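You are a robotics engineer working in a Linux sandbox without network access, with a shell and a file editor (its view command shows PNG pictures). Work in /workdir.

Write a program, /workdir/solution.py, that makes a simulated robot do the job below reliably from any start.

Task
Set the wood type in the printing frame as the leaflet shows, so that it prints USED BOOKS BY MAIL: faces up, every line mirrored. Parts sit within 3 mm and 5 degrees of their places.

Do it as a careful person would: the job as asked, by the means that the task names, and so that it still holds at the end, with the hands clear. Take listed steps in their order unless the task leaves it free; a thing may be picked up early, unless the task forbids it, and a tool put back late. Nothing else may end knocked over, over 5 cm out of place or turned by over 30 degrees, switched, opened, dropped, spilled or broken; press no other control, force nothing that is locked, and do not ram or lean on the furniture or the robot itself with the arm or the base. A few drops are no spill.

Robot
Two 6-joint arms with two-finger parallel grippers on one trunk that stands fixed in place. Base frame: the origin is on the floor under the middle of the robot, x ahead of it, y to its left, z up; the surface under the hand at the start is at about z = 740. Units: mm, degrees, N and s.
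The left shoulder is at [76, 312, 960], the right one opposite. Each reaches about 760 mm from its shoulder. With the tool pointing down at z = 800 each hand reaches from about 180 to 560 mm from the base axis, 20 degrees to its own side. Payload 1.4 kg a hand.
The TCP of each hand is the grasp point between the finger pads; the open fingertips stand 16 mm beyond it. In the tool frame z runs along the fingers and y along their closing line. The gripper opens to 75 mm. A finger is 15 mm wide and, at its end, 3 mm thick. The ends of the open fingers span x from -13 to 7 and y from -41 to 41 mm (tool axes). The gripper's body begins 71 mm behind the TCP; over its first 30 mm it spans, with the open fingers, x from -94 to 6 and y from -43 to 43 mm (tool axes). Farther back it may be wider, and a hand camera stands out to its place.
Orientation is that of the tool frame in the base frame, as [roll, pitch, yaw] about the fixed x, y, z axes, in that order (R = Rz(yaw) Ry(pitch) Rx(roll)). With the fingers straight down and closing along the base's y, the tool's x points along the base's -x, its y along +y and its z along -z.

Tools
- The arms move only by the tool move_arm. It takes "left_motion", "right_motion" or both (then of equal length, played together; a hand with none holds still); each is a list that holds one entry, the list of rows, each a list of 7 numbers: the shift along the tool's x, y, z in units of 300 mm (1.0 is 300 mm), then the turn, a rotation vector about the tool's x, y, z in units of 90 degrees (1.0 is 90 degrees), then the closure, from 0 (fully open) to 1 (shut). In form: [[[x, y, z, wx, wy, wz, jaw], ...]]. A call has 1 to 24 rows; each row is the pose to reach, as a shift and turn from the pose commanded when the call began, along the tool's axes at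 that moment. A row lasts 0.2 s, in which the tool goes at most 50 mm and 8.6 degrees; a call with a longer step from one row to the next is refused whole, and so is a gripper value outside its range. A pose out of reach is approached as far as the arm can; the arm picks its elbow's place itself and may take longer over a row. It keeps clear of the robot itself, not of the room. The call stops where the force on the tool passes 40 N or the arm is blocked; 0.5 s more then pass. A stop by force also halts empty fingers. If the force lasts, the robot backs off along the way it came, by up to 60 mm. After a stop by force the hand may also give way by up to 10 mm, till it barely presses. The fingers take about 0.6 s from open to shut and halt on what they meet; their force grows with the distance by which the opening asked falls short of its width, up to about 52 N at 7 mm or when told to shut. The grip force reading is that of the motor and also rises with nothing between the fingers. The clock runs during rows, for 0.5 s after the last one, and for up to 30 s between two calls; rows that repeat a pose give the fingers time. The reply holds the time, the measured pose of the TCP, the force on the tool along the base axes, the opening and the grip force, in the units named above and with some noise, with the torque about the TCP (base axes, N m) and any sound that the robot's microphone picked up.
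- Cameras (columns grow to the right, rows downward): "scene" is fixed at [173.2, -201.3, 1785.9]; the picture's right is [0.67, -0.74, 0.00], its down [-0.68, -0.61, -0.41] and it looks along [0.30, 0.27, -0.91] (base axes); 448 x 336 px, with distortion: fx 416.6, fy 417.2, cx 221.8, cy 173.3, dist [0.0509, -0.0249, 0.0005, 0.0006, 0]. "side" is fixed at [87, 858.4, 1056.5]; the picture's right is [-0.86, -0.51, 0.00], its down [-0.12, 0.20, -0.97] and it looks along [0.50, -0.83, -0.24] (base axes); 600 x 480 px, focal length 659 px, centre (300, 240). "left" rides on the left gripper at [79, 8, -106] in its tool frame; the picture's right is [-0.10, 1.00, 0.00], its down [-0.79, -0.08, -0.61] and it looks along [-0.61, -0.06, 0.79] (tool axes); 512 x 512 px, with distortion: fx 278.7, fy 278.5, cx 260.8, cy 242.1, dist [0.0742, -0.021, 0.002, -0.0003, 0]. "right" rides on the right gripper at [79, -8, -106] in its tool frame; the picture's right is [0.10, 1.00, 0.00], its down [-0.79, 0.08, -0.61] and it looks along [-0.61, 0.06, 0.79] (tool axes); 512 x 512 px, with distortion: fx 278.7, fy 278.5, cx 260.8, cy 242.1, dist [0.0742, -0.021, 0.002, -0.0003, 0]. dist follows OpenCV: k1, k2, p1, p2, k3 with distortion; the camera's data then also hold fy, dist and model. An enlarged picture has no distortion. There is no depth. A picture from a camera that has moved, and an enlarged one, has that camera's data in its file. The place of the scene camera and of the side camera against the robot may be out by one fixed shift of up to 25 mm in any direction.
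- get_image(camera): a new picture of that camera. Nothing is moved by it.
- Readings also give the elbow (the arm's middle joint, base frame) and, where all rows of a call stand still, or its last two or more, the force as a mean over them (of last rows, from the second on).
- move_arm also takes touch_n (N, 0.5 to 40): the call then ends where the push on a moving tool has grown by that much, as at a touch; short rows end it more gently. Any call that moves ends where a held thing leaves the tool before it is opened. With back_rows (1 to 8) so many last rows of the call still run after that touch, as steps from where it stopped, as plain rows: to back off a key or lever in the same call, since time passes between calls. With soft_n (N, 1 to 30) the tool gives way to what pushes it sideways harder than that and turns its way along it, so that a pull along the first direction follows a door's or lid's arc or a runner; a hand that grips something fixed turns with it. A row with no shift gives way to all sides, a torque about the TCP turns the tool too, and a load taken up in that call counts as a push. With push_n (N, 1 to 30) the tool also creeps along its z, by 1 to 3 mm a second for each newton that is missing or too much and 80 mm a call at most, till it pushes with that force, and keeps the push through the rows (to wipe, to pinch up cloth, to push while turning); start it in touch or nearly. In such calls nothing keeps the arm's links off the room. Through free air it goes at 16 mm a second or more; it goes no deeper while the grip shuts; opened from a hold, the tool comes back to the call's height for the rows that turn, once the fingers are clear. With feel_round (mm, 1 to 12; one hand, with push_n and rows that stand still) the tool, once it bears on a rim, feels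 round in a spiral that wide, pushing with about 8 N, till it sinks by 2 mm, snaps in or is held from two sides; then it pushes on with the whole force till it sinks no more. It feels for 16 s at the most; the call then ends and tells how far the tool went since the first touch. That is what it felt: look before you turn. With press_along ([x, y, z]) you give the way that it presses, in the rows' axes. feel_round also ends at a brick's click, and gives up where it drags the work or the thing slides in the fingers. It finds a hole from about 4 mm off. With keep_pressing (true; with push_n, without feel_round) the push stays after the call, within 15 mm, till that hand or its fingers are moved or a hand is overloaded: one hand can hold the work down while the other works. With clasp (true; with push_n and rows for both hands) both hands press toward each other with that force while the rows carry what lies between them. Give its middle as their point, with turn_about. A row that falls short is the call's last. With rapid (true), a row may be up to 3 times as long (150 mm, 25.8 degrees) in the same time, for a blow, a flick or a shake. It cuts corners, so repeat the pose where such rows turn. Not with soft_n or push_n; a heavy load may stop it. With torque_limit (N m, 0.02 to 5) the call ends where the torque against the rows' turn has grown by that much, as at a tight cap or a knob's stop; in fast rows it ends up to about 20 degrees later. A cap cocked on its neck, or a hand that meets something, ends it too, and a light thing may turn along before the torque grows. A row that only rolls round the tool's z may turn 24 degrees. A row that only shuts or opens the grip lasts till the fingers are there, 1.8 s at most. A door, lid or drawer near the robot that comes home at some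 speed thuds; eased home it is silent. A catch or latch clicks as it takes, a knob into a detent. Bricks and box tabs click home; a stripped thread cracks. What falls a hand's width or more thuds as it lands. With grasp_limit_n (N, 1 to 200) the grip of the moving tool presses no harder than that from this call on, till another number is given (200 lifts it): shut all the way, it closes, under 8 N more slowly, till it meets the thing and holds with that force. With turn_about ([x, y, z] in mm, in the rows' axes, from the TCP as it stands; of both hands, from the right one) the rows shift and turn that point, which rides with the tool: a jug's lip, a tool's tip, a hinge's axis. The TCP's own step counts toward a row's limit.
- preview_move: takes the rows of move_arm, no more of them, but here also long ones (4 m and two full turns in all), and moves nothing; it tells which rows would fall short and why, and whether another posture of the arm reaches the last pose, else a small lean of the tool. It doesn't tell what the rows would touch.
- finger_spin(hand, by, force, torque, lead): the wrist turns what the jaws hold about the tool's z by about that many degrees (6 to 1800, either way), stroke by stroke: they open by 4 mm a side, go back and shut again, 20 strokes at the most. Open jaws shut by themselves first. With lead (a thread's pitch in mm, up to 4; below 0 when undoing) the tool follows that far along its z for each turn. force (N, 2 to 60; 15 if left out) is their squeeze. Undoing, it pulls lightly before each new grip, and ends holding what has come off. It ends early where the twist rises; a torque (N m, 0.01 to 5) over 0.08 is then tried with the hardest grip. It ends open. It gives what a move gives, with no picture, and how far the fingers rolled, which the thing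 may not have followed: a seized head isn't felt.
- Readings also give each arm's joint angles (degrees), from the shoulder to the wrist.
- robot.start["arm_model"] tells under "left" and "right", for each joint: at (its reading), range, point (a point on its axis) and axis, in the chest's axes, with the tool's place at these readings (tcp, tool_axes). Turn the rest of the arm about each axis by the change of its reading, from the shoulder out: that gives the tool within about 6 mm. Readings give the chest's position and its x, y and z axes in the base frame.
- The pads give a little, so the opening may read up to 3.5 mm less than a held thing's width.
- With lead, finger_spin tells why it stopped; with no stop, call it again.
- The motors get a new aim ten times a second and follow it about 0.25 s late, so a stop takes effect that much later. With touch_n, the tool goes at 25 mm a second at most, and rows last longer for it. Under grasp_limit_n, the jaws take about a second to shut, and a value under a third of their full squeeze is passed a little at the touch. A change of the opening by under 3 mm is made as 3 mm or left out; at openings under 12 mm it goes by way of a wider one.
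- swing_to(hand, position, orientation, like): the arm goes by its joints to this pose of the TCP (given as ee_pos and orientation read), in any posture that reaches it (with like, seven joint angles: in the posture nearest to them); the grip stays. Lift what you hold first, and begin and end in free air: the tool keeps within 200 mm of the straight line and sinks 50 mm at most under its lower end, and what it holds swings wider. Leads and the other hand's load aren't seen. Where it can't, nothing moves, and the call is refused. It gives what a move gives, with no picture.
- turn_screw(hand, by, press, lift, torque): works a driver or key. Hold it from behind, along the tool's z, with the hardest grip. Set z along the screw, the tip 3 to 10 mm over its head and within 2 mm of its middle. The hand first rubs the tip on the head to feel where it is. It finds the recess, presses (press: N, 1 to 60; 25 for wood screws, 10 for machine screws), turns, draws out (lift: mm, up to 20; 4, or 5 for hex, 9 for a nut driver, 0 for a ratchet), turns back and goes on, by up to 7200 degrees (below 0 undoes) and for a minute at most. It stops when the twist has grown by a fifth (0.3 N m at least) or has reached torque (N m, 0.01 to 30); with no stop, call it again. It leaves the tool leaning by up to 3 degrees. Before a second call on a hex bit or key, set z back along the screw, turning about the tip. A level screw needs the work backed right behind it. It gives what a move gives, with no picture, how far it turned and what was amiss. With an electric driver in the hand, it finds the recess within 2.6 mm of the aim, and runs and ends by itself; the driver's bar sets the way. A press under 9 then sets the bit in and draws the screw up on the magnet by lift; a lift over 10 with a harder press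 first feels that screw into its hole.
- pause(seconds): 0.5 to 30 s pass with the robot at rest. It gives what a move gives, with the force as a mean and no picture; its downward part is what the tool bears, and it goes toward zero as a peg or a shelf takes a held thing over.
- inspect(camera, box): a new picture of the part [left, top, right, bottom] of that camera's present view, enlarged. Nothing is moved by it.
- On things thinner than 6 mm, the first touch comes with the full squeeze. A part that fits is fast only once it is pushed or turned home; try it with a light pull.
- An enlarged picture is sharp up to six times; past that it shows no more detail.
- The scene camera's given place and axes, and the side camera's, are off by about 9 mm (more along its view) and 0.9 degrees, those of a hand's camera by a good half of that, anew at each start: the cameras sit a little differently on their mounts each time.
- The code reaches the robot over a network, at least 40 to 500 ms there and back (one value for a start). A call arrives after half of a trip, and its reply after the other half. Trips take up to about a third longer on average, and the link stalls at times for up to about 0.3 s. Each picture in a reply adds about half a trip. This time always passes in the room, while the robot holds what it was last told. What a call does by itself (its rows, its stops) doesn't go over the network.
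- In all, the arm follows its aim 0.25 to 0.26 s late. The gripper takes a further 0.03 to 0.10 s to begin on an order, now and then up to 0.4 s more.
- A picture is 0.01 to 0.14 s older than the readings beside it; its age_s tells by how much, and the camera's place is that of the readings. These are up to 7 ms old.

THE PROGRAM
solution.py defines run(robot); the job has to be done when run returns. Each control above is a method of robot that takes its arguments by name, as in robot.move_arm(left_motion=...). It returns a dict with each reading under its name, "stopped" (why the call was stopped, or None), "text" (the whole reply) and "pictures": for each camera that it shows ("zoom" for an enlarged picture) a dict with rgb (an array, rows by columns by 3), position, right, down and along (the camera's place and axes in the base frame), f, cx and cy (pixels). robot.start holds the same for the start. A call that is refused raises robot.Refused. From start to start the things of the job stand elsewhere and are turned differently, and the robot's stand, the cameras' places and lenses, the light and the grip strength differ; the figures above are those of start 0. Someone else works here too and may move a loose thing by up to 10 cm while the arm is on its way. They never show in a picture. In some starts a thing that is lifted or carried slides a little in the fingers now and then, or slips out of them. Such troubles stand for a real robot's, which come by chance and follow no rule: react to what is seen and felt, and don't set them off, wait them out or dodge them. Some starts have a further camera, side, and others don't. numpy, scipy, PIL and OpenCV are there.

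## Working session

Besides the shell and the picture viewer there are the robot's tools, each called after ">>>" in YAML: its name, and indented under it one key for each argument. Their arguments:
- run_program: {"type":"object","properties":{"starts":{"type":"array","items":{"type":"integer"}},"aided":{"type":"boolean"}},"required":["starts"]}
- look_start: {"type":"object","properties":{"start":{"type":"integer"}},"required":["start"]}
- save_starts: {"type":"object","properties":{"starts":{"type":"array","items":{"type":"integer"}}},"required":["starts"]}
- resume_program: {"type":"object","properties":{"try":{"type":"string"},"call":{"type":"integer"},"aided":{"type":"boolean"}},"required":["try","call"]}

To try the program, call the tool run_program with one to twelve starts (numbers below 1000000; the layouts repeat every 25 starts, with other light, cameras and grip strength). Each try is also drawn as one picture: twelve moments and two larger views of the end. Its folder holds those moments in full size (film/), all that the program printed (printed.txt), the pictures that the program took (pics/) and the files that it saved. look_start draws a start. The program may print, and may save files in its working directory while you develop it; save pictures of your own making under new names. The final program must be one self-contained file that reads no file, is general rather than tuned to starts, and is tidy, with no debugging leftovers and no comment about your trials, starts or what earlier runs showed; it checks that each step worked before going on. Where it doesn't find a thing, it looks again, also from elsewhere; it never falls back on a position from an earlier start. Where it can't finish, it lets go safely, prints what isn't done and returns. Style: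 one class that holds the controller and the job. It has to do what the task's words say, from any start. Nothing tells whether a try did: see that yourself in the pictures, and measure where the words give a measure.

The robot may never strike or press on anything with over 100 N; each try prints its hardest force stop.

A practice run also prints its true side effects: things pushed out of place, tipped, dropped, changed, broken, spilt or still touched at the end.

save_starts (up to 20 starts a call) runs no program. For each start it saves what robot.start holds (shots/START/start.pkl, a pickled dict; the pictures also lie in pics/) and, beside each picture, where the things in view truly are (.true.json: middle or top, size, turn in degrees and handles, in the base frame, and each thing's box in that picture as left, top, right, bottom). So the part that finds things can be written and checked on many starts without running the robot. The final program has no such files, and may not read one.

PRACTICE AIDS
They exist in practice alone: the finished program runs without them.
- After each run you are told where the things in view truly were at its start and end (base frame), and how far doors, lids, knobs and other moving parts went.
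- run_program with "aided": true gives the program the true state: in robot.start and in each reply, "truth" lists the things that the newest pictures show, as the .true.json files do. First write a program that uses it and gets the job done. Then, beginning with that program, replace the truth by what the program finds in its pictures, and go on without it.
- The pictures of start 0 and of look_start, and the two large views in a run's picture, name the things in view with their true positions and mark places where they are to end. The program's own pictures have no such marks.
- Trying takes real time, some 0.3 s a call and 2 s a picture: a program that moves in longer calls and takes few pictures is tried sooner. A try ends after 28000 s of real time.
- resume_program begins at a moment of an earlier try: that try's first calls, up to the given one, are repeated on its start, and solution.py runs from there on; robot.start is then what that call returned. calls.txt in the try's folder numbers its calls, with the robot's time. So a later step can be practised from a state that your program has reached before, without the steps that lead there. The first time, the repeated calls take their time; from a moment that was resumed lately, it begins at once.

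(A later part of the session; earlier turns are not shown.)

```bash
cd /workdir && sed -n 1,320p src/d_blocks.py
```

```text
    # ------------------------------------------------------------ finding the blocks

    def obstacles(self, but=None):
        return [self.frame, *without(self.loose, but)]

    def known_blocks(self):
        return self.loose + [NS(shape=slot.shape, T=self.frame.T @ slot.seat) for slot in self.slots if slot.seat is not None]

    def missing(self):
        """The shapes of the blocks that are neither set nor known to lie anywhere."""
        wanted = [slot.shape for slot in self.slots if slot.seat is None]
        for block in self.loose:
            wanted = without(wanted, block.shape)
        return wanted

    def on_frame(self, point, margin):
        return (np.abs(apply(inv(self.frame.T), point)[:2]) < np.array([97, 91]) + margin).all()

    def unknown_wood(self, view, centre, half):
        for known in self.known_blocks():
            blank_block(view, known)
        return sorted((point for point in wood_patches(view, centre, half)
                       if point[0] > BEAM_FRONT - 30 and not self.on_frame(point, 0)
                       and min(norm((point - arm.chain.points[0])[:2]) for arm in self.arms.values()) < 680),
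                      key=lambda point: point[0] + abs(point[1]) / 3)

    def admit(self, block):
        """Add a block to the loose ones, unless one is known at its place."""
        if not block.shape.glyph and block.T[2, 2] < 0:
            block.T = block.T @ pose(about("x", 180), [0, 0, BODY_H])
        if block.shape.letter in SYMMETRIC and block.T[0, 1] < 0:
            block.T = block.T @ pose(about("z", 180))
        if all(norm(middle(block) - middle(known)) > 12 for known in self.known_blocks()):
            self.loose.append(block)

    def identify(self, view, point, least, blank):
        """Note the block that stands face up at point, if it is one of those missing and fits at least that well."""
        options = [(shape, about("z", yaw)) for shape in distinct(self.missing()) for yaw in range(0, 360, 9)
                   if shape.glyph or blank]
        found = options and recognise(view, point + [0, 0, 2], 20, options, self.obstacles())
        if found and found.score > least and in_full_view(view, found):
            self.admit(found)

    def scan(self, name, centre, half, least, blank):
        """Identify the blocks that a camera shows within half of centre. Gives the places of the wood that is left.

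        Any block that has tipped over looks much like the blank, which is therefore only sought if blank is true.
        """
        patches = self.unknown_wood(self.look(name, centre, half), centre, half) if self.missing() else []
        while patches and self.missing():
            group = [point for point in patches if norm(point - patches[0]) < 118]
            aim = (np.min(group, 0) + np.max(group, 0)) / 2
            view = self.look(name, aim + [0, 0, BODY_H], 95)
            tried = []
            for _ in range(14):
                fresh = [point for point in self.unknown_wood(view, aim, 95) if norm(point - aim) < 80
                         and all(norm(point - other) > 8 for other in tried)]
                if not fresh:
                    break
                tried.append(fresh[0])
                self.identify(view, fresh[0], least, blank)
            patches = [point for point in patches[1:] if norm(point - aim) > 65]
        return self.unknown_wood(self.look(name, centre, half), centre, half) if self.missing() else []

    def side_views(self, arm, centre):
        """Up to four poses from which the hand's camera sees centre from different sides."""
        options = [(T, (apply(T, arm.eye[:3, 3]) - centre) / 230) for T in self.viewpoints(arm, centre, (230,), (30, 12))]
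        options = [(T, way) for T, way in options if way[2] > .72]
        chosen = set(most_unlike(np.array([way for _, way in options]), 4)) if options else ()
        return sorted((options[k][0] for k in chosen), key=lambda T: inverse(arm.chain, T)[5])

    def examine(self, point):
        """Look at a place from several sides, and note the missing block that lies there, however it leans."""
        centre = np.r_[point[:2], self.table + 26]
        arm = self.arms["left" if centre[1] > 0 else "right"]
        postures = self.side_views(arm, centre)
        if len(postures) < 2 or abs(centre[1]) > CLUTTER_Y:
            return
        self.grip(arm, 75)
        views = []
        for T in postures:
            self.travel(arm, T, 100)
            view = self.look(arm.name, centre, 75)
            for block in self.loose:
                blank_block(view, block)
            view.bodies = [fit(view, self.frame.shape, self.frame.T, [4, 4, 3, .5, .5, 1], 6)]
            views.append(view)
        found = recognise_leaning(views, centre, 25, distinct(self.missing()))
        if found:
            self.admit(found)

    def rummage(self, points, examined):
        """Examine places that are not accounted for, as long as a block is missing."""
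        for point in points:
            if self.missing() and all(norm((point - other)[:2]) > 22 for other in examined + list(map(middle, self.loose))):
                examined.append(point)
                self.examine(point)

    def still_there(self, block):
        found = fit(self.look("scene", middle(block), 60), block.shape, block.T, [5, 5, 3, 1, 1, 5], 4, self.obstacles(block))
        return found.score > .65 and norm(middle(found) - middle(block)) < 10

    def survey(self):
        """Find all loose blocks: where they lay, from above, on the frame, with the hands, then less strictly."""
        table_middle, untouched, examined = np.array([430, 0, self.table]), not self.homes, []
        self.park()
        self.find_spots(self.look("scene", table_middle, 420))
        self.loose = [block for block in self.loose if self.still_there(block)]
        left_over = self.scan("scene", table_middle, 600, .78, untouched)
        if self.missing() and not untouched:
            view = self.look("scene", self.frame.T[:3, 3], 160)
            for block in self.loose:
                blank_block(view, block)
            odd = odd_points(view, fit(view, self.frame.shape, self.frame.T, [4, 4, 3, 1, 1, 1], 5))
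            self.rummage(left_over + odd, examined)
        for arm, (x, y) in product(self.arms.values(), ((330, 60), (560, 80), (590, 290), (560, 450), (330, 300))):
            centre = np.array([x, y * arm.side, self.table])
            if self.missing() and self.face(arm, centre, (330, 270)):
                left_over += self.scan(arm.name, centre, 190, .72, untouched)
        self.rummage(left_over, examined)
        self.park()
        self.scan("scene", table_middle, 600, .6, True)
        self.homes = self.homes or [middle(block) for block in self.loose]

    def find_spots(self, view):
        """List places to put a block down, with how uneven the table looks there."""
        self.spots = []
        for x, y in product(range(230, 520, 47), range(-282, 283, 47)):
            place = np.array([x, y, self.table])
            image, valid = rectify(view, place, 38, 3)
            colours = chroma(cv2.blur(image, (3, 3))).reshape(-1, 2)
            self.spots.append(NS(place=place, doubt=12 * colours.std(0).sum() + 3 * (not valid.all())))

    def sight(self, arm, block):
        """Measure anew where a loose block lies. False if it is turned otherwise than was thought."""
        foot = np.r_[middle(block)[:2], apply(block.T, block.shape.corners)[:, 2].min()]
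        view, others = self.look(arm.name, middle(block), 60), self.obstacles(block)
        best = fit(view, block.shape, block.T, [4, 4, 3, 3, 3, 3], 4, others)
        for end in (0,) if block.shape.letter in SYMMETRIC or tilt_of(block.T) > 60 else (0, 180):
            options = [(block.shape, about("z", turn) @ block.T[:3, :3] @ about("z", end)) for turn in (-8, 0, 8)]
            found = recognise(view, foot, 18, options, others)
            if found and found.score > best.score + (.04 if end else -.04):
                best = found
        if best.score < .6:
            self.loose = without(self.loose, block)
            raise RuntimeError(f"the {block.shape.name} block is no longer where it lay")
        turned, block.T = norm(offset(block.T, best.T)[3:]), best.T
        if tilt_of(block.T) < 4:
            block.T = pose(about("z", yaw_of(block.T)), block.T[:3, 3])
        return turned < 15

    # ------------------------------------------------------------ planning

    def grip_key(self, shape, arm, hold):
        return shape.name, arm.name, *np.round(hold[1, :3])

    def grips(self, block, deepest):
        """The ways in which a hand can take a block, with its fingertips at most deepest under its top."""
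        size = np.array([block.shape.width, block.shape.depth, BODY_H])
        others, ways = self.obstacles(block), []
        for axis, sign, tilt in product(range(3), (1, -1), (0, 10, -10, 20, -20, 28, -28, 36)):
            y = sign * block.T[:3, axis]
            if abs(y[2]) > .6:
                continue
            x = np.cross(y, [0, 0, 1]) / norm(y[:2])
            width = TYPE_H if axis == 2 and block.shape.glyph else size[axis]
            base = pose(np.c_[x, y, np.cross(x, y)], apply(block.T, [0, 0, (width if axis == 2 else BODY_H) / 2]))
            up = base[:3, 2] @ block.T[:3, :3]
            top = (size / 2 / np.maximum(np.abs(up), 1e-6)).min()
            peak = apply(inv(base) @ block.T, np.sign(up) * size / 2 + [0, 0, BODY_H / 2]) * (np.abs(up).max() < .97)
            spots = [(0, top)] + [(peak[0] / 2, (top + peak[2]) / 2)] * bool(peak.any())
            for (along, height), bite, slack in product(spots, (min(deepest, 2 * top - 5), 9, 6.5), (8, 5, 3)):
                T = base @ pinch_pose(downward(0, tilt), [along, 0], height - bite)
                if not self.clash(T, width + 2 * slack, others):
                    hold = inv(T) @ block.T
                    for arm in self.arms.values():
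                        cost = abs(tilt) / 8 + (8 - slack) / 3 + (bite < 9) + 2 * bool(along) + 5 * abs(y[2])
                        cost += 2 * self.strain(arm, T, shift(0, 0, HOVER) @ T) + self.bad_grips[self.grip_key(block.shape, arm, hold)]
                        ways.append(NS(arm=arm, hold=hold, width=width, slack=slack, cost=cost,
                                       direct=axis == 1 and abs(tilt) <= 20 and tilt_of(block.T) < 14))
                    break
        return sorted((way for way in ways if way.cost < np.inf), key=lambda way: way.cost)

    def hooked(self, slot, side, x, inside, z, tilt):
        """A block's pose in the frame: tilted toward one long wall of its row, its low edge inside of it and at z."""
        edge = slot.y + side * ((slot.shape.depth + PLAY) / 2 - inside)
        return shift(x, edge, z) @ pose(about("x", -side * tilt)) @ shift(0, -side * slot.shape.depth / 2, 0)

    def slot_strain(self, arm, hold, slot, side):
        seats = (self.hooked(slot, side, slot.x, 0, z, tilt) for z, tilt in ((FLOOR, 0), (RIM, HOOK_TILT), (TRANSIT, HOOK_TILT)))
        return self.strain(arm, *(self.frame.T @ T @ inv(hold) for T in seats))

    def slot_cost(self, arm, hold, slot):
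        return 3 * min(self.slot_strain(arm, hold, slot, side) for side in (-1, 1))

    def slot_grips(self, slot):
        """The best grips with which a hand can set a block into slot."""
        ways = []
        for arm, yaw, tilt in product(self.arms.values(), (0, 180), (0, 10, -10, 20, -20)):
            hold = inv(pinch_pose(downward(yaw, tilt), [0, 0], BODY_H - BITE))
            cost = abs(tilt) / 8 + self.slot_cost(arm, hold, slot) + self.bad_grips[self.grip_key(slot.shape, arm, hold)]
            ways.append(NS(arm=arm, hold=hold, cost=cost))
        return sorted((way for way in ways if way.cost < np.inf), key=lambda way: way.cost)[:6]

    def resting_poses(self, block, hold):
        """Poses of a held block on the free spots of the table, as upright as the hand's tilt allows."""
        tilt = min(range(-28, 37), key=lambda tilt: tilt_of(pose(downward(0, tilt)) @ hold) + abs(tilt) / 50)
        askew = tilt_of(pose(downward(0, tilt)) @ hold)
        points = np.vstack([apply(hold, block.shape.corners), finger_points(0, 1)])
        others = [middle(b) for b in self.loose if b is not block]
        for spot in self.spots:
            if not self.on_frame(spot.place, 52) and all(norm(spot.place - other) > 75 for other in others):
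                cost = spot.doubt + askew / 3 + 6 * any(norm(spot.place - home) < 105 for home in self.homes)
                cost += 2 * sum(norm(spot.place - bad) < 60 for bad in self.bad_spots)
                for yaw in range(0, 360, 30):
                    R = downward(yaw, tilt)
                    place = spot.place - np.r_[(R @ hold[:3, 3])[:2], (points @ R.T)[:, 2].min()]
                    yield NS(T=pose(R, place) @ hold, cost=cost)

    def best_rest(self, block, way, slot):
        """Where to put a block down that is held this way, so that it can best be taken up for slot."""
        onward = self.slot_grips(slot) if slot else []
        best = NS(T=None, cost=np.inf)
        rests = list(self.resting_poses(block, way.hold))
        for rest in rests:
            rest.cost += (norm(rest.T[:2, 3] - block.T[:2, 3]) + norm(rest.T[:2, 3] - self.frame.T[:2, 3])) / 400
        for rest in sorted(rests, key=lambda rest: rest.cost):
            if rest.cost > best.cost:
                break
            hand = rest.T @ inv(way.hold)
            rest.cost += 2 * self.strain(way.arm, hand, shift(0, 0, HOVER) @ hand)
            if rest.cost < best.cost and onward and tilt_of(rest.T) < 30:
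                hands = [self.on_table(rest.T) @ inv(then.hold) for then in onward]
                rest.cost += min(12, *(then.cost + 2 * self.strain(then.arm, T, shift(0, 0, HOVER) @ T) + .3 * (then.arm is not way.arm)
                                       for then, T in zip(onward, hands)))
            best = min(best, rest, key=lambda option: option.cost)
        return best

    def plan(self, block, slot):
        """The grip for a block's next move, and where it is put down if it cannot go straight into slot."""
        best = NS(cost=np.inf, way=None, rest=None)
        for way in self.grips(block, BITE) if slot else ():
            cost = way.cost + self.slot_cost(way.arm, way.hold, slot) if way.direct else np.inf
            if cost < best.cost:
                best = NS(cost=cost, way=way, rest=None)
        for way in self.grips(block, BITE + 4) if best.cost > 3 else ():
            if way.cost + 3 < best.cost:
                rest = self.best_rest(block, way, slot)
                if way.cost + 3 + rest.cost < best.cost:
                    best = NS(cost=way.cost + 3 + rest.cost, way=way, rest=rest.T)
        return best

    # ------------------------------------------------------------ handling the blocks

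    def lower(self, arm, goal):
        """Sink to goal, unless something is in the way."""
        self.drive(arm, [goal @ shift(0, 0, -14), goal], 12, free=False)
        if self.hand(arm)[2, 3] - goal[2, 3] > 5:
            raise RuntimeError(f"something is under the {arm.name} hand")

    def rise(self, arm):
        self.drive(arm, [self.lifted(arm, shift(0, 0, 3) @ self.hand(arm))], 14)

    def holding(self, arm):
        return arm.block is not None and abs(arm.opening + 1 - arm.width) < 3.5

    def release(self, arm, slack):
        self.grip(arm, arm.width + 2 * slack)
        arm.block = None
        self.rise(arm)

    def measure_hold(self, arm, view, others):
        """Measure how the block sits between the fingers; it may have slid or swung. False if it does not show."""
        if not self.holding(arm):
            raise RuntimeError(f"the {arm.block.shape.name} block has slipped from the fingers")
        across = np.abs(arm.hold[1, :3]) > .7
        sigma = np.r_[np.where(across, 1.5, 4), np.where(across, 6, 1.5)]
        hand = self.hand(arm)
        guesses = [(hand @ arm.hold, 1)]
        for slide, swing in product((0, 4, -4, 8, 12), (0, 12, -12)):
            swung = shift(0, 0, 12) @ pose(about("y", swing)) @ shift(0, 0, -12)
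            guesses.append((shift(0, 0, -slide) @ hand @ swung @ arm.hold, 3.5))
        best = best_fit(view, arm.block.shape, guesses, sigma, others, held=True)
        if best.score > .55:
            arm.hold, arm.block.T = inv(hand) @ best.T, best.T
        return best.score > .55

    def pick(self, block, way):
        """Take a block up. False if the close look calls for another plan."""
        arm = way.arm
        self.grip(arm, way.width + 2 * way.slack)
        self.travel(arm, shift(0, 0, HOVER) @ block.T @ inv(way.hold), 3)
        for _ in range(5):
            if not self.sight(arm, block):
                return False
            goal = block.T @ inv(way.hold)
            miss = offset(shift(0, 0, HOVER) @ goal, self.hand(arm))
            if norm(miss[:2]) < 1 + way.slack / 5 and abs(miss[2]) < 6 and norm(miss[3:]) < 2.5:
                break
            self.move(arm, [shift(0, 0, HOVER) @ goal], 1.2)
        if self.clash(goal, way.width + 2 * way.slack, self.obstacles(block)) > 4:
            return False
        self.lower(arm, goal)
        self.move(arm, [goal], 1.5, 12)
        self.grip(arm, 0, GRIP_N)
        arm.block, arm.width, arm.hold = block, way.width, way.hold
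        self.loose = without(self.loose, block)
        if not self.holding(arm):
            raise RuntimeError(f"the fingers missed the {block.shape.name} block")
        self.rise(arm)
        return True

    def put_down(self, arm, target):
        """Put the held block on the table at target."""
        block, planned = arm.block, arm.hold
        self.travel(arm, shift(0, 0, HOVER) @ target @ inv(planned), 3)
        self.measure_hold(arm, self.look(arm.name, apply(self.hand(arm), [0, 0, 15]), 50), [])
        goal = target @ inv(arm.hold)
        if tilt_of(target) > 4 or not self.reaches(arm, goal):
```

```bash
cd /workdir && sed -n 320,610p src/d_blocks.py
```

```text
        if tilt_of(target) > 4 or not self.reaches(arm, goal):
            goal = target @ inv(planned)
        lowest = apply(goal, np.vstack([apply(arm.hold, block.shape.corners), finger_points(arm.width, 1)]))[:, 2].min()
        goal = shift(0, 0, self.table - lowest) @ goal
        for height in (5, 1.5, -1.5):
            self.drive(arm, [shift(0, 0, height) @ goal], 12, free=False)
            if arm.force[2] > 3.5:
                break
        if self.hand(arm)[2, 3] - goal[2, 3] > 11:
            self.bad_spots.append(target[:3, 3])
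            raise RuntimeError(f"something is under the {block.shape.name} block")
        block.T = self.hand(arm) @ arm.hold
        self.release(arm, 8)
        if tilt_of(block.T) < 15:
            block.T = self.on_table(block.T)
            self.loose.append(block)
        else:
            self.examine(middle(block))

    # ------------------------------------------------------------ setting the type

    def see_row(self, arm, slot):
        """A close picture of a slot, and the frame as it shows there."""
        view = self.look(arm.name, apply(self.frame.T, [slot.x, slot.y, RIM]), 90)
        held = [NS(shape=arm.block.shape, T=self.hand(arm) @ arm.hold)] if arm.block else []
        starts = [(0, 0, 5), (0, 0, 2), (4, 0, 4), (-4, 0, 4), (0, 4, 4), (0, -4, 4)]
        guesses = [(self.frame.T @ self.frame.drift, 1.5)] + [(self.frame.T @ shift(x, y, 0), reach) for x, y, reach in starts]
        found = best_fit(view, self.frame.shape, guesses, [4, 4, 3, .5, .5, 1], held)
        if found.score < .42 or norm(found.T[:3, 3] - self.frame.T[:3, 3]) > 9:
            raise RuntimeError("the frame is no longer where it stood")
        self.frame.drift = shift(*offset(self.frame.T, found.T)[:3])
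        return view, found.T

    def see_held(self, arm, slot):
        """The frame's pose, and the held block's pose in it."""
        view, frame = self.see_row(arm, slot)
        if not self.measure_hold(arm, view, [NS(shape=self.frame.shape, T=frame)]):
            raise RuntimeError(f"the {arm.block.shape.name} block is not seen between the fingers")
        return frame, inv(frame) @ arm.block.T

    def align(self, arm, slot, seat, tolerance):
        """Look and correct till the held block is at seat in the frame. Gives the frame's pose."""
        for _ in range(6):
            frame, block = self.see_held(arm, slot)
            if (np.abs(offset(seat, block)) < tolerance).all():
                return frame
            goal = frame @ seat @ inv(arm.hold)
            if not self.reaches(arm, goal):
                break
            self.move(arm, [goal], .9, 10)
        raise RuntimeError(f"the {slot.shape.name} block cannot be brought over its slot")

    def room(self, slot):
        """From where to where along the row there is room for a slot's block."""
        before = [s.seat[0, 3] + s.shape.width / 2 for s in slot.row[:slot.index] if s.seat is not None]
        after = [s.seat[0, 3] - s.shape.width / 2 for s in slot.row[slot.index + 1:] if s.seat is not None]
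        return max([-HALF_ROW, *before]), min([HALF_ROW, *after])

    def insert(self, arm, slot):
        """Hook the block's low edge behind a long wall, swing it level, sink it and slide it up to its neighbour."""
        start, end = self.room(slot)
        clear, pushed = start + 3.5 + slot.shape.width / 2, slot.x - 4.5
        x = pushed if end - clear - slot.shape.width / 2 < 3 else clear
        if x == pushed and slot.index == 0:
            x = clear = (start + end) / 2
        sides = sorted((-1, 1), key=lambda side: self.slot_strain(arm, arm.hold, slot, side))
        sides = [side for side in sides if self.slot_strain(arm, arm.hold, slot, side) < np.inf]
        for side in (sides * 4)[:4]:
            high, low = (self.hooked(slot, side, clear, 3, z, HOOK_TILT) for z in (TRANSIT - 2, RIM + 3))
            self.travel(arm, self.frame.T @ high @ inv(arm.hold), 2)
            frame = self.align(arm, slot, high, [2.5, 4, 4, 3, 3, 3])
            self.move(arm, [frame @ low @ inv(arm.hold)], .9, 10)
            frame = self.align(arm, slot, low, [1.5, 1.2, 1.2, 1.5, 1.2, .7])
            bite = apply(inv(arm.hold), finger_points(arm.width, 1))[:, 2].min()
            depth = max(FLOOR + .5, RIM - bite)
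            if depth > RIM - 6:
                raise RuntimeError(f"the {slot.shape.name} block sits too deep between the fingers")
            steps = [(3, RIM + 3, HOOK_TILT), (3, RIM - 2.5, HOOK_TILT), (-4, RIM - 2.5, HOOK_TILT), (-4, RIM - 4, 0), (-3, depth, 0)]
            path = [frame @ self.hooked(slot, side, x, *step) @ inv(arm.hold) for step in steps for _ in range(2)]
            slot.tried, slot.presses = True, 0
            self.drive(arm, path, 5, free=False)
            frame, block = self.see_held(arm, slot)
            if apply(block, slot.shape.corners[::2])[:, 2].max() < RIM - 3:
                self.drive(arm, [frame @ shift(pushed, slot.y, depth) @ inv(arm.hold)] * 2, 4, free=False)
                self.release(arm, 4.5)
                return self.confirm_seat(arm, slot)
            self.rise(arm)
        raise RuntimeError(f"the {slot.shape.name} block does not go into its slot")

    def press(self, slot):
        """Press a block that stands proud home with the fingertips."""
        ways = self.slot_grips(slot)
        if not ways:
            raise RuntimeError(f"the {slot.shape.name} block is out of reach")
        arm, touch = ways[0].arm, slot.seat @ shift(0, 0, BITE + TYPE_H - BODY_H) @ inv(ways[0].hold)
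        slot.presses += 1
        self.grip(arm, slot.shape.depth - 14)
        self.travel(arm, shift(0, 0, 24) @ self.frame.T @ touch, 3)
        touch = self.see_row(arm, slot)[1] @ touch
        self.move(arm, [shift(0, 0, 12) @ touch], 1.5, 12)
        for depth in range(4, 29, 6):
            self.drive(arm, [shift(0, 0, -depth) @ touch], 8, free=False)
            if arm.force[2] > PRESS_N:
                break
        self.drive(arm, [shift(0, 0, 3) @ touch], 10, free=False)
        self.grip(arm, slot.shape.depth + 9)
        self.rise(arm)
        self.confirm_seat(arm, slot)

    def seat_miss(self, view, frame, slot, least=.6):
        """How far (mm, degrees) a slot's block is off its place, or None if it is not seen in its slot."""
        others = [NS(shape=forme_shape(self.bare_frame, without(self.slots, slot)), T=frame)]
        place = frame @ shift(slot.x, slot.y, FLOOR)
        spare = self.room(slot)[1] - slot.x - slot.shape.width / 2
        guesses = [(place @ shift(gap, 0, rise), 2.5) for rise in (0, 4) for gap in (.5, 4, 7.5) if gap < max(1, spare)]
        found = best_fit(view, slot.shape, guesses, [3, .6, 2, 2, 2, 2], others)
        miss = offset(place, found.T)
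        inside = (np.abs(miss - [3.5, 0, 3, 0, 0, 0]) < [5.5, 2, 5.2, 10, 10, 3]).all()
        return miss if inside and found.score > least and face_match(view, found, others) > .5 else None

    def note_seat(self, slot, miss):
        """Note that a slot is empty (None), or by how much its block is off its place."""
        slot.seat, slot.proud = None, False
        if miss is not None:
            gap = max(0, miss[0])
            slot.seat = shift(slot.x + gap, slot.y, FLOOR)
            slot.proud = apply(nudge(np.eye(4), miss), slot.shape.corners[::2])[:, 2].max() > 2 + .4 * slot.presses
            for earlier in slot.row[:slot.index]:
                if earlier.seat is not None:
                    earlier.seat[0, 3] = min(earlier.seat[0, 3], earlier.x + gap)
        self.frame.shape = forme_shape(self.bare_frame, self.slots)

    def confirm_seat(self, arm, slot):
        self.note_seat(slot, self.seat_miss(*self.see_row(arm, slot), slot))
        if slot.seat is None:
            raise RuntimeError(f"the {slot.shape.name} block is not seen to sit in its slot")

    def look_into(self, slot):
        """Check a slot with the hands' cameras, from one side after another."""
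        place, miss = apply(self.frame.T, [slot.x, slot.y, RIM]), None
        for arm in self.nearest_arms(place):
            if miss is None and self.face(arm, place, (220, 260)):
                miss = self.seat_miss(*self.see_row(arm, slot), slot)
        self.note_seat(slot, miss)

    def proofread(self):
        """Check all slots from above, and from close by those that do not look as expected."""
        self.park()
        view = self.look("scene", self.frame.T[:3, 3], 145)
        found = self.spot_frame(view, self.frame.T[:3, 3], 15, [yaw_of(self.frame.T)])
        for slot in self.slots:
            miss = self.seat_miss(view, found.T, slot, .8) if found else None
            if slot.seat is None:
                expected = miss is None and not slot.tried
            else:
                expected = miss is not None and abs(slot.x + miss[0] - slot.seat[0, 3]) < 2
            if not expected:
                self.look_into(slot)
        self.shaken = False

    def unseat(self, slot):
        """Count a slot's block among the loose ones again, so that it is taken out."""
        self.loose.append(NS(shape=slot.shape, T=self.frame.T @ slot.seat))
        self.note_seat(slot, None)

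    # ------------------------------------------------------------ the job

    def due(self):
        return [slot for slot in self.slots if slot.seat is None or slot.proud]

    def strays(self):
        """The loose blocks that lie on the frame or right beside it, the highest first."""
        return sorted((block for block in self.loose if self.on_frame(middle(block), 25)), key=lambda block: -middle(block)[2])

    def advance(self, slot):
        """Make the next move toward filling slot: clear the way, regrip its block, set it or press it home."""
        if slot.proud and slot.presses < 2:
            return self.press(slot)
        if self.room(slot)[1] - slot.x < slot.shape.width / 2 + 1 or slot.proud:
            self.unseat(next(s for s in slot.row[slot.index:] if s.seat is not None))
        strays = self.strays()
        blocks = strays[:1] or [block for block in self.loose if block.shape is slot.shape]
        if not blocks:
            raise RuntimeError(f"the {slot.shape.name} block is not to be seen")
        moves = [(block, self.plan(block, slot if block.shape is slot.shape and len(strays) < 2 else None)) for block in blocks]
        block, move = min(moves, key=lambda option: option[1].cost)
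        for neighbour in without(self.loose, block):
            if move.way is None and norm(middle(neighbour) - middle(block)) < 70:
                move = self.plan(neighbour, None)
                block = neighbour if move.way else block
        if move.way is None:
            self.loose = without(self.loose, block)
            raise RuntimeError(f"the {block.shape.name} block cannot be gripped")
        key = self.grip_key(block.shape, move.way.arm, move.way.hold)
        self.bad_grips[key] += 1
        if self.pick(block, move.way):
            if move.rest is None:
                self.insert(move.way.arm, slot)
            else:
                self.put_down(move.way.arm, move.rest)
        self.bad_grips[key] -= 1

    def free_hands(self):
        """Lift the hands off the work and put down what they hold."""
        for arm in self.arms.values():
            if self.holding(arm):
                self.rise(arm)
                arm.block.T = self.hand(arm) @ arm.hold
                rest = self.best_rest(arm.block, NS(arm=arm, hold=arm.hold), None)
                if rest.T is None:
                    raise RuntimeError(f"there is no place to put the {arm.block.shape.name} block down")
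                self.put_down(arm, rest.T)
            elif not arm.parked:
                arm.block = None
                self.grip(arm, max(arm.opening + 6, 24))
                self.rise(arm)

    def take_stock(self):
        """Get ready, at the start or after a mishap: free the hands, then see how everything stands."""
        self.free_hands()
        for arm in self.arms.values():
            if len(arm.tips) < 2:
                self.see_fingertips(arm)
        self.find_frame()
        if not self.frame_places:
            self.study_frame(6)
        if len(self.frame_places) < 2:
            self.fetch_frame()
            self.study_frame(4)
        elif not all(self.slot_grips(slot) for slot in self.due()):
            self.fetch_frame()
        for slot in self.due()[:1]:
            if slot.tried:
                self.look_into(slot)
        self.survey()
        if self.missing():
            self.loose = []
            self.proofread()
            self.survey()

    def set_type(self):
        """Fill the slots in their order, put the frame back and check every block from close by."""
        for _ in range(120):
            if self.shaken and not self.strays():
                self.proofread()
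            elif self.due():
                self.advance(self.due()[0])
                self.shaken |= not self.due()
            elif self.returns and norm(self.way_home()) > 20:
                self.returns, self.unchecked = self.returns - 1, list(self.slots)
                self.draw_frame(self.way_home())
            elif self.unchecked:
                self.look_into(self.unchecked[0])
                del self.unchecked[0]
            else:
                return self.park()
        raise RuntimeError("the work is not getting on")

    def work(self):
        """Do the job. After a mishap, take stock and go on, unless there are too many without a block being set."""
        mishaps = Counter()
        while mishaps[len(self.due())] < PATIENCE and sum(mishaps.values()) < MISHAPS:
            try:
                self.take_stock()
                self.set_type()
                print(f"The type is set, and the frame stands {norm(self.way_home()):.0f} mm from where it stood.")
                return
            except (RuntimeError, self.robot.Refused) as mishap:
                print(f"Taking stock again: {mishap}.")
                mishaps[len(self.due())] += 1
                self.shaken = True
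        self.give_up()

    def give_up(self):
        try:
            self.free_hands()
            self.park()
        except (RuntimeError, self.robot.Refused) as mishap:
            print(f"The hands are not clear: {mishap}.")
        print("Not set:", ", ".join(slot.shape.name for slot in self.due()))


def run(robot):
    Typesetter(robot).work()
```

```bash
cd /workdir && cat dev/harness.py dev/build.sh dev/job.py dev/ed.py dev/f.sh dev/show.py dev/mis.py; ls runs | tail -30; df -h /workdir
```

```text
# ======================= development harness =======================
import gzip, pickle, time, os, traceback, functools
np.set_printoptions(precision=1, suppress=True, linewidth=220)
class Proxy:
    def __init__(s, r, n=0):
        s.r = r; s.n = n; s.start = r.start; s.Refused = r.Refused; s.last = r.start; s.clock = 0; s.truth = None
    def __getattr__(s, k):
        f = getattr(s.r, k)
        def call(**a):
            out = f(**a); s.n += 1
            if out.get('truth'): s.truth = out['truth']
            if 'left_ee_pos' in out: s.last = out; s.clock = out.get('clock', 0)
            if out.get('stopped'): log('   STOP', out['stopped'])
            if 'short by' in out.get('text','') and k=='move_arm': log('   SHORT', [l for l in out['text'].split('\n') if 'short by' in l])
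            return out
        return call
P = None; DEPTH = [0]; VIEWS = []; T0 = time.time(); LOG = []
def log(*a):
    LOG.append(f'[{P.n} {P.clock:.0f}s] ' + ' ' * DEPTH[0] + ' '.join(str(x) for x in a))
    with open('log.txt', 'a') as f: f.write(LOG[-1] + '\n')
def short(x):
    if isinstance(x, np.ndarray) and x.shape == (4, 4): return f'<{x[:3,3]} y{yaw_of(x):.1f} t{tilt_of(x):.1f}>' if x[2,2] > -.5 else f'<{x[:3,3]} ty{yaw_of(x@pose(downward(0))):.1f} t{180-tilt_of(x):.1f}>'
    if isinstance(x, NS):
        if hasattr(x, 'chain'): return x.name
        if hasattr(x, 'rgb'): return 'view'
        if hasattr(x, 'letter'): return x.name
        if hasattr(x, 'row'): return f'slot({x.shape.name},{x.x:.0f},{x.y:.0f})'
        return '{' + ' '.join(f'{k}={short(v)}' for k, v in vars(x).items() if k not in ('info', 'rank') and not (k == 'shape' and not hasattr(v, 'letter'))) + '}'
    if isinstance(x, (list, tuple)): return '[' + ','.join(short(y) for y in x[:4]) + (',..]' if len(x) > 4 else ']')
    if isinstance(x, (float, np.floating)): return f'{x:.2f}'
    return str(x)
def checkpoint(self, name):
    pickle.dump({k: v for k, v in vars(self).items() if k != 'robot'}, f := gzip.open(f'ck_{P.n}.pkl', 'wb', 1)); f.close(); log('CK', name)
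def wrap(name, ck=False, after=None):
    if not hasattr(Typesetter, name): return
    f = getattr(Typesetter, name)
    @functools.wraps(f)
    def g(self, *a, **k):
        if ck: checkpoint(self, name)
        at = len(LOG); log(name, *map(short, a)) if not after else None; DEPTH[0] += 1
        try:
            out = f(self, *a, **k)
        except Exception as e:
            log('!!', name, repr(e)); raise
        finally:
            DEPTH[0] -= 1
        if after: after(self, out, *a, **k)
        elif out is not None: log(' ->', short(out))
        return out
    setattr(Typesetter, name, g)
def after_drive(self, out, arm, poses, *a, **k):
    H = self.hand(arm)
    log('drive', arm.name, len(poses), short(poses[-1]), 'miss', H[:3, 3] - poses[-1][:3, 3], turn_of(H @ inv(poses[-1])), 'lead', arm.lead, 'F', P.last[arm.name + '_wrist_force'], 'w', arm.opening)
def after_look(self, view, name, *a):
    view.n = P.n; view.fits = []; view.gain = self.gains[name]; view.name = name; VIEWS.append(view); flush(); log('look', name, *map(short, a), 'f', round(view.f))
def flush(all=False):
    while len(VIEWS) > (0 if all else 5):
        v = VIEWS.pop(0)
        os.makedirs('v', exist_ok=True)
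        d = dict(vars(v)); d['bodies'] = [b.T for b in d.get('bodies', ())]; d['rgb'] = cv2.imencode('.jpg', np.clip(v.rgb / v.gain + .5, 0, 255).astype(np.uint8), [1, 98, cv2.IMWRITE_JPEG_SAMPLING_FACTOR, cv2.IMWRITE_JPEG_SAMPLING_FACTOR_444])[1]; d['free'] = cv2.imencode('.png', v.free.astype(np.uint8))[1]
        pickle.dump(d, open(f'v/{v.n}.pkl', 'wb'))
_fit = fit
def fit(view, shape, T, *a, **k):
    out = _fit(view, shape, T, *a, **k)
    if hasattr(view, 'fits'): view.fits.append((getattr(shape, 'letter', None), getattr(shape, 'depth', None), T, out.T, out.score)); view.last = (a[:2], [(getattr(o.shape, 'letter', None), getattr(o.shape, 'depth', None), o.T) for o in (a[2] if len(a) > 2 else ())])
    return out
def after_cal(self, out):
    log('calibrate', 'table', round(self.table, 1), [short(T) for T in self.frame_places], len(self.sightings))
    for a in self.arms.values(): log('   ', a.name, a.flaws, a.mount)
wrap('drive', after=after_drive); wrap('look', after=after_look); wrap('calibrate', after=after_cal)
wrap('grip', after=lambda self, out, arm, *a: log('grip', arm.name, a, arm.opening, P.last[arm.name + '_gripper_force']))
for n_ in ('fetch_frame', 'study_frame', 'advance', 'survey', 'proofread', 'insert', 'examine', 'take_stock'): wrap(n_, ck=True)
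for n_ in 'see_fingertips find_frame spot_frame align_scene frame_grip draw_frame refind_frame plan pick put_down sight scan release free_hands align look_into press unseat'.split(): wrap(n_)
def after_hold(self, out, arm, view, others): log('hold', offset(pose(np.round(arm.hold[:3, :3])), arm.hold), 'score', round(max(f[4] for f in view.fits if f[0] is not None), 2), len(view.fits))
wrap('measure_hold', after=after_hold)
wrap('still_there', after=lambda self, out, b: log('still', b.shape.name, out, round(VIEWS[-1].fits[-1][4], 2), middle(NS(T=VIEWS[-1].fits[-1][3])) - middle(b)))
wrap('see_row', after=lambda self, out, *a: log('row', offset(self.frame.T, out[1]), round(max(f[4] for f in out[0].fits), 2), len(out[0].fits)))
wrap('see_held', after=lambda self, out, arm, slot: log('held', offset(shift(slot.x, slot.y, FLOOR), out[1])))
def after_seat(self, out, view, frame, slot, *a):
    f = BEST[0]; log('seat', short(slot), 'None' if out is None else 'ok', offset(frame @ shift(slot.x, slot.y, FLOOR), f.T), round(f.score, 2), 'face', round(FACE[0], 2))
wrap('seat_miss', after=after_seat)
_lean = recognise_leaning
def recognise_leaning(views, *a):
    t = time.process_time(); out = _lean(views, *a); log('leaning', [v.n for v in views], short(a[0]), short(a[2]), '->', short(out), round(time.process_time() - t), 's')
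    return out
_best = best_fit; BEST = [0]
def best_fit(*a, **k):
    BEST[0] = _best(*a, **k); return BEST[0]
_face = face_match; FACE = [0]
def face_match(*a):
    FACE[0] = _face(*a); return FACE[0]
_ident = Typesetter.identify
def identify(self, view, point, *a):
    n = len(self.loose); k = len(view.fits); _ident(self, view, point, *a)
    log('identify', point, short(self.loose[-1]) if len(self.loose) > n else None, [(f[0], f[1], round(yaw_of(f[3])), round(float(f[4]), 2)) for f in view.fits[k:]])
Typesetter.identify = identify
def run(robot):
    global P
    P = Proxy(robot, RESUME[1] if RESUME else 0)
    if RESUME:
        job = Typesetter.__new__(Typesetter); vars(job).update(pickle.load((gzip.open if open(fn := f'{RESUME[0]}/ck_{RESUME[1]}.pkl', 'rb').read(1) == b'\x1f' else open)(fn, 'rb'))); job.robot = P; upgrade(job)
    else:
        job = Typesetter(P)
    try:
        dev_main(job)
    except Exception:
        print(traceback.format_exc()[-900:]); log(traceback.format_exc())
    checkpoint(job, 'end'); flush(True)
    print('set', sum(s.seat is not None for s in job.slots), 'real', round(time.time() - T0), 's; calls', P.n, '; mishaps', sum('!!' in l for l in LOG))

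def upgrade(job):
    for a in job.arms.values(): vars(a).setdefault('adrift', False)
    for s in job.slots: vars(s).setdefault('proud', False); vars(s).setdefault('presses', 0); vars(s).setdefault('tried', s.seat is not None)
    vars(job).setdefault('unchecked', list(job.slots))
    for key, shape in job.shapes.items():
        vars(shape).update(vars(block_shape(shape.letter, shape.width, shape.depth)))
    job.bare_frame = frame_shape(); job.frame.shape = forme_shape(job.bare_frame, job.slots); vars(job.frame).setdefault('drift', np.eye(4))
    for k, v in dict(returns=5, shaken=False, homes=[], bad_spots=[], bad_grips=Counter()).items(): vars(job).setdefault(k, v)
    for k, v in vars(Typesetter(job.robot)).items() if 'pictures' in job.robot.start and len(job.robot.start['pictures']) > 2 else ():
        vars(job).setdefault(k, v)

class Enough(Exception): pass
def stress(job, p=.3, minutes=70, frame_share=.7):
    global MISHAPS, PATIENCE
    MISHAPS, PATIENCE = 60, 12
    rng = np.random.default_rng(int(abs(job.arms['left'].read[0, 3]) * 1000) + int(time.time()) % 1000)
    plain = Typesetter.travel
    def travel(self, arm, goal, tolerance=4):
        if time.time() - T0 > minutes * 60: raise Enough()
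        if arm.block and self.holding(arm) and rng.random() < p and P.n - LAST[0] > 5:
            for _ in range(40):
                if rng.random() < frame_share or not self.loose:
                    filled = [s for s in self.slots if s.seat is not None]
                    s = self.slots[rng.integers(min(18, len(filled) + 3))]
                    where = apply(self.frame.T, [s.x + rng.normal() * 18, s.y + rng.normal() * 18, 0])
                else:
                    where = middle(self.loose[rng.integers(len(self.loose))]) + rng.normal(size=3) * 20
                R = about('z', rng.normal() * rng.choice([3, 35])) @ goal[:3, :3]
                T = self.lifted(arm, pose(R, np.r_[where[:2], self.table]))
                if self.reaches(arm, T):
                    plain(self, arm, T, 8)
                    log('DROP', short(arm.block.shape), short(self.hand(arm) @ arm.hold), 'in frame', apply(inv(self.frame.T), self.hand(arm)[:3, 3]))
                    self.grip(arm, arm.width + 8); self.grip(arm, 0); LAST[0] = P.n
                    raise RuntimeError('dropped ' + arm.block.shape.name)
        return plain(self, arm, goal, tolerance)
    Typesetter.travel = travel
    try: job.work()
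    except Enough: print('time is up')
LAST = [0]
#!/bin/bash
# build.sh [final | dev "python body" [run call]]
cd /workdir
cat src/a_geom.py src/b_vision.py src/c_job.py src/d_blocks.py > solution.py
if [ "$1" = dev ]; then
  cat dev/harness.py >> solution.py
  if [ -n "$3" ]; then echo "RESUME=('/workdir/runs/$3',$4)" >> solution.py; else echo "RESUME=None" >> solution.py; fi
  echo "def dev_main(job):" >> solution.py
  echo "${2:-job.work()}" | sed 's/^/    /' >> solution.py
fi
python3 -c "import ast;ast.parse(open('solution.py').read())"
exec(open('/workdir/dev/lib.py').read())
exec(open('/workdir/src/c_job.py').read()+open('/workdir/src/d_blocks.py').read())
def mkjob(s=0):
    return Typesetter(NS(start=pickle.load(open(f'/workdir/shots/{s}/start.pkl','rb'))))
def ckjob(run,n=None):
    j=mkjob(); vars(j).update(vars(loadck(run,n))); return j
def sub(path, old, new, count=1):
    s=open(path).read()
    assert s.count(old)>=1, (path, old)
    if count==1: assert s.count(old)==1, ('multi', path, old)
    open(path,'w').write(s.replace(old,new))
def between(path, start, end, new):
    s=open(path).read(); i=s.index(start); j=s.index(end,i)
    open(path,'w').write(s[:i]+new+s[j:])
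A,B,C,D=['/workdir/src/%s.py'%n for n in ('a_geom','b_vision','c_job','d_blocks')]
f () 
{ 
    awk -v a=$2 -v b=$3 '{n=substr($1,2)+0; if ($1 ~ /^\[/ && n>=a && n<=b) print}' runs/$1/log.txt | sed 's/  */ /g' | cut -c1-${4:-230}
}
exec(open('/workdir/dev/lib.py').read())
from PIL import Image
import os
if os.path.exists('/workdir/tmp/show.png'): os.remove('/workdir/tmp/show.png')
run=sys.argv[1]; ims=[]; S=int(os.environ.get('S',480))
for n in sys.argv[2:]:
    k='b'
    if ':' in n: n,k=n.split(':')
    v=loadview(run,n)
    if k=='b':
        blocks=[f for f in v.fits if f[0] is not None]; frames=[f for f in v.fits if f[0] is None]
        fits=frames[-1:]+([max(blocks,key=lambda f:f[4])] if blocks else [])
    else: fits=v.fits[-int(k):] if int(k) else []
    bodies=[NS(shape=shape_of(l,d),T=T1) for l,d,T0,T1,s in fits]
    print(n,' '.join(f'{l}:{s:.2f}' for l,d,T0,T1,s in v.fits[:14]))
    im=overlay(v,bodies,S/max(v.rgb.shape[:2])); c=np.zeros((S,S,3),np.uint8); c[:im.shape[0],:im.shape[1]]=im[:S,:S]
    cv2.putText(c,str(n),(5,25),0,.9,(255,0,255),2); ims.append(c)
while len(ims)%3 and len(ims)>3: ims.append(ims[0]*0)
Image.fromarray(np.vstack([np.hstack(ims[i:i+3]) for i in range(0,len(ims),3)])).save('/workdir/tmp/show.png')
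import sys
run=sys.argv[1]; back=int(sys.argv[2]) if len(sys.argv)>2 else 10; which=[int(a) for a in sys.argv[3:]]
L=open(f'/workdir/runs/{run}/log.txt').read().split('\n'); k=0
import re
def sq(l):
    l=re.sub(r'np.float64','',l); l=re.sub(r'(?<=\S) +',' ',l); l=re.sub(r'^\[(\d+) \d+s\]',r'\1',l); return l[:170]
for i,l in enumerate(L):
    if '!!' in l and '!!' not in L[i-1]:
        k+=1
        if not which or k in which:
            print('-----',k); print('\n'.join(sq(x) for x in L[max(0,i-back):i+1]))
020_start1
020_start2
020_start3
021_start3
022_start3
022_start4
022_start5
022_start6
022_start7
022_start8
023_start3
024_start3
025_start5
026_start6
027_start10
027_start11
027_start8
027_start9
028_start10
028_start11
028_start3
028_start9
029_start29
029_start30
029_start31
029_start32
029_start33
029_start34
029_start35
029_start36
Filesystem      Size  Used Avail Use% Mounted on
/dev/vda        252G   14G   68G  17% /
```

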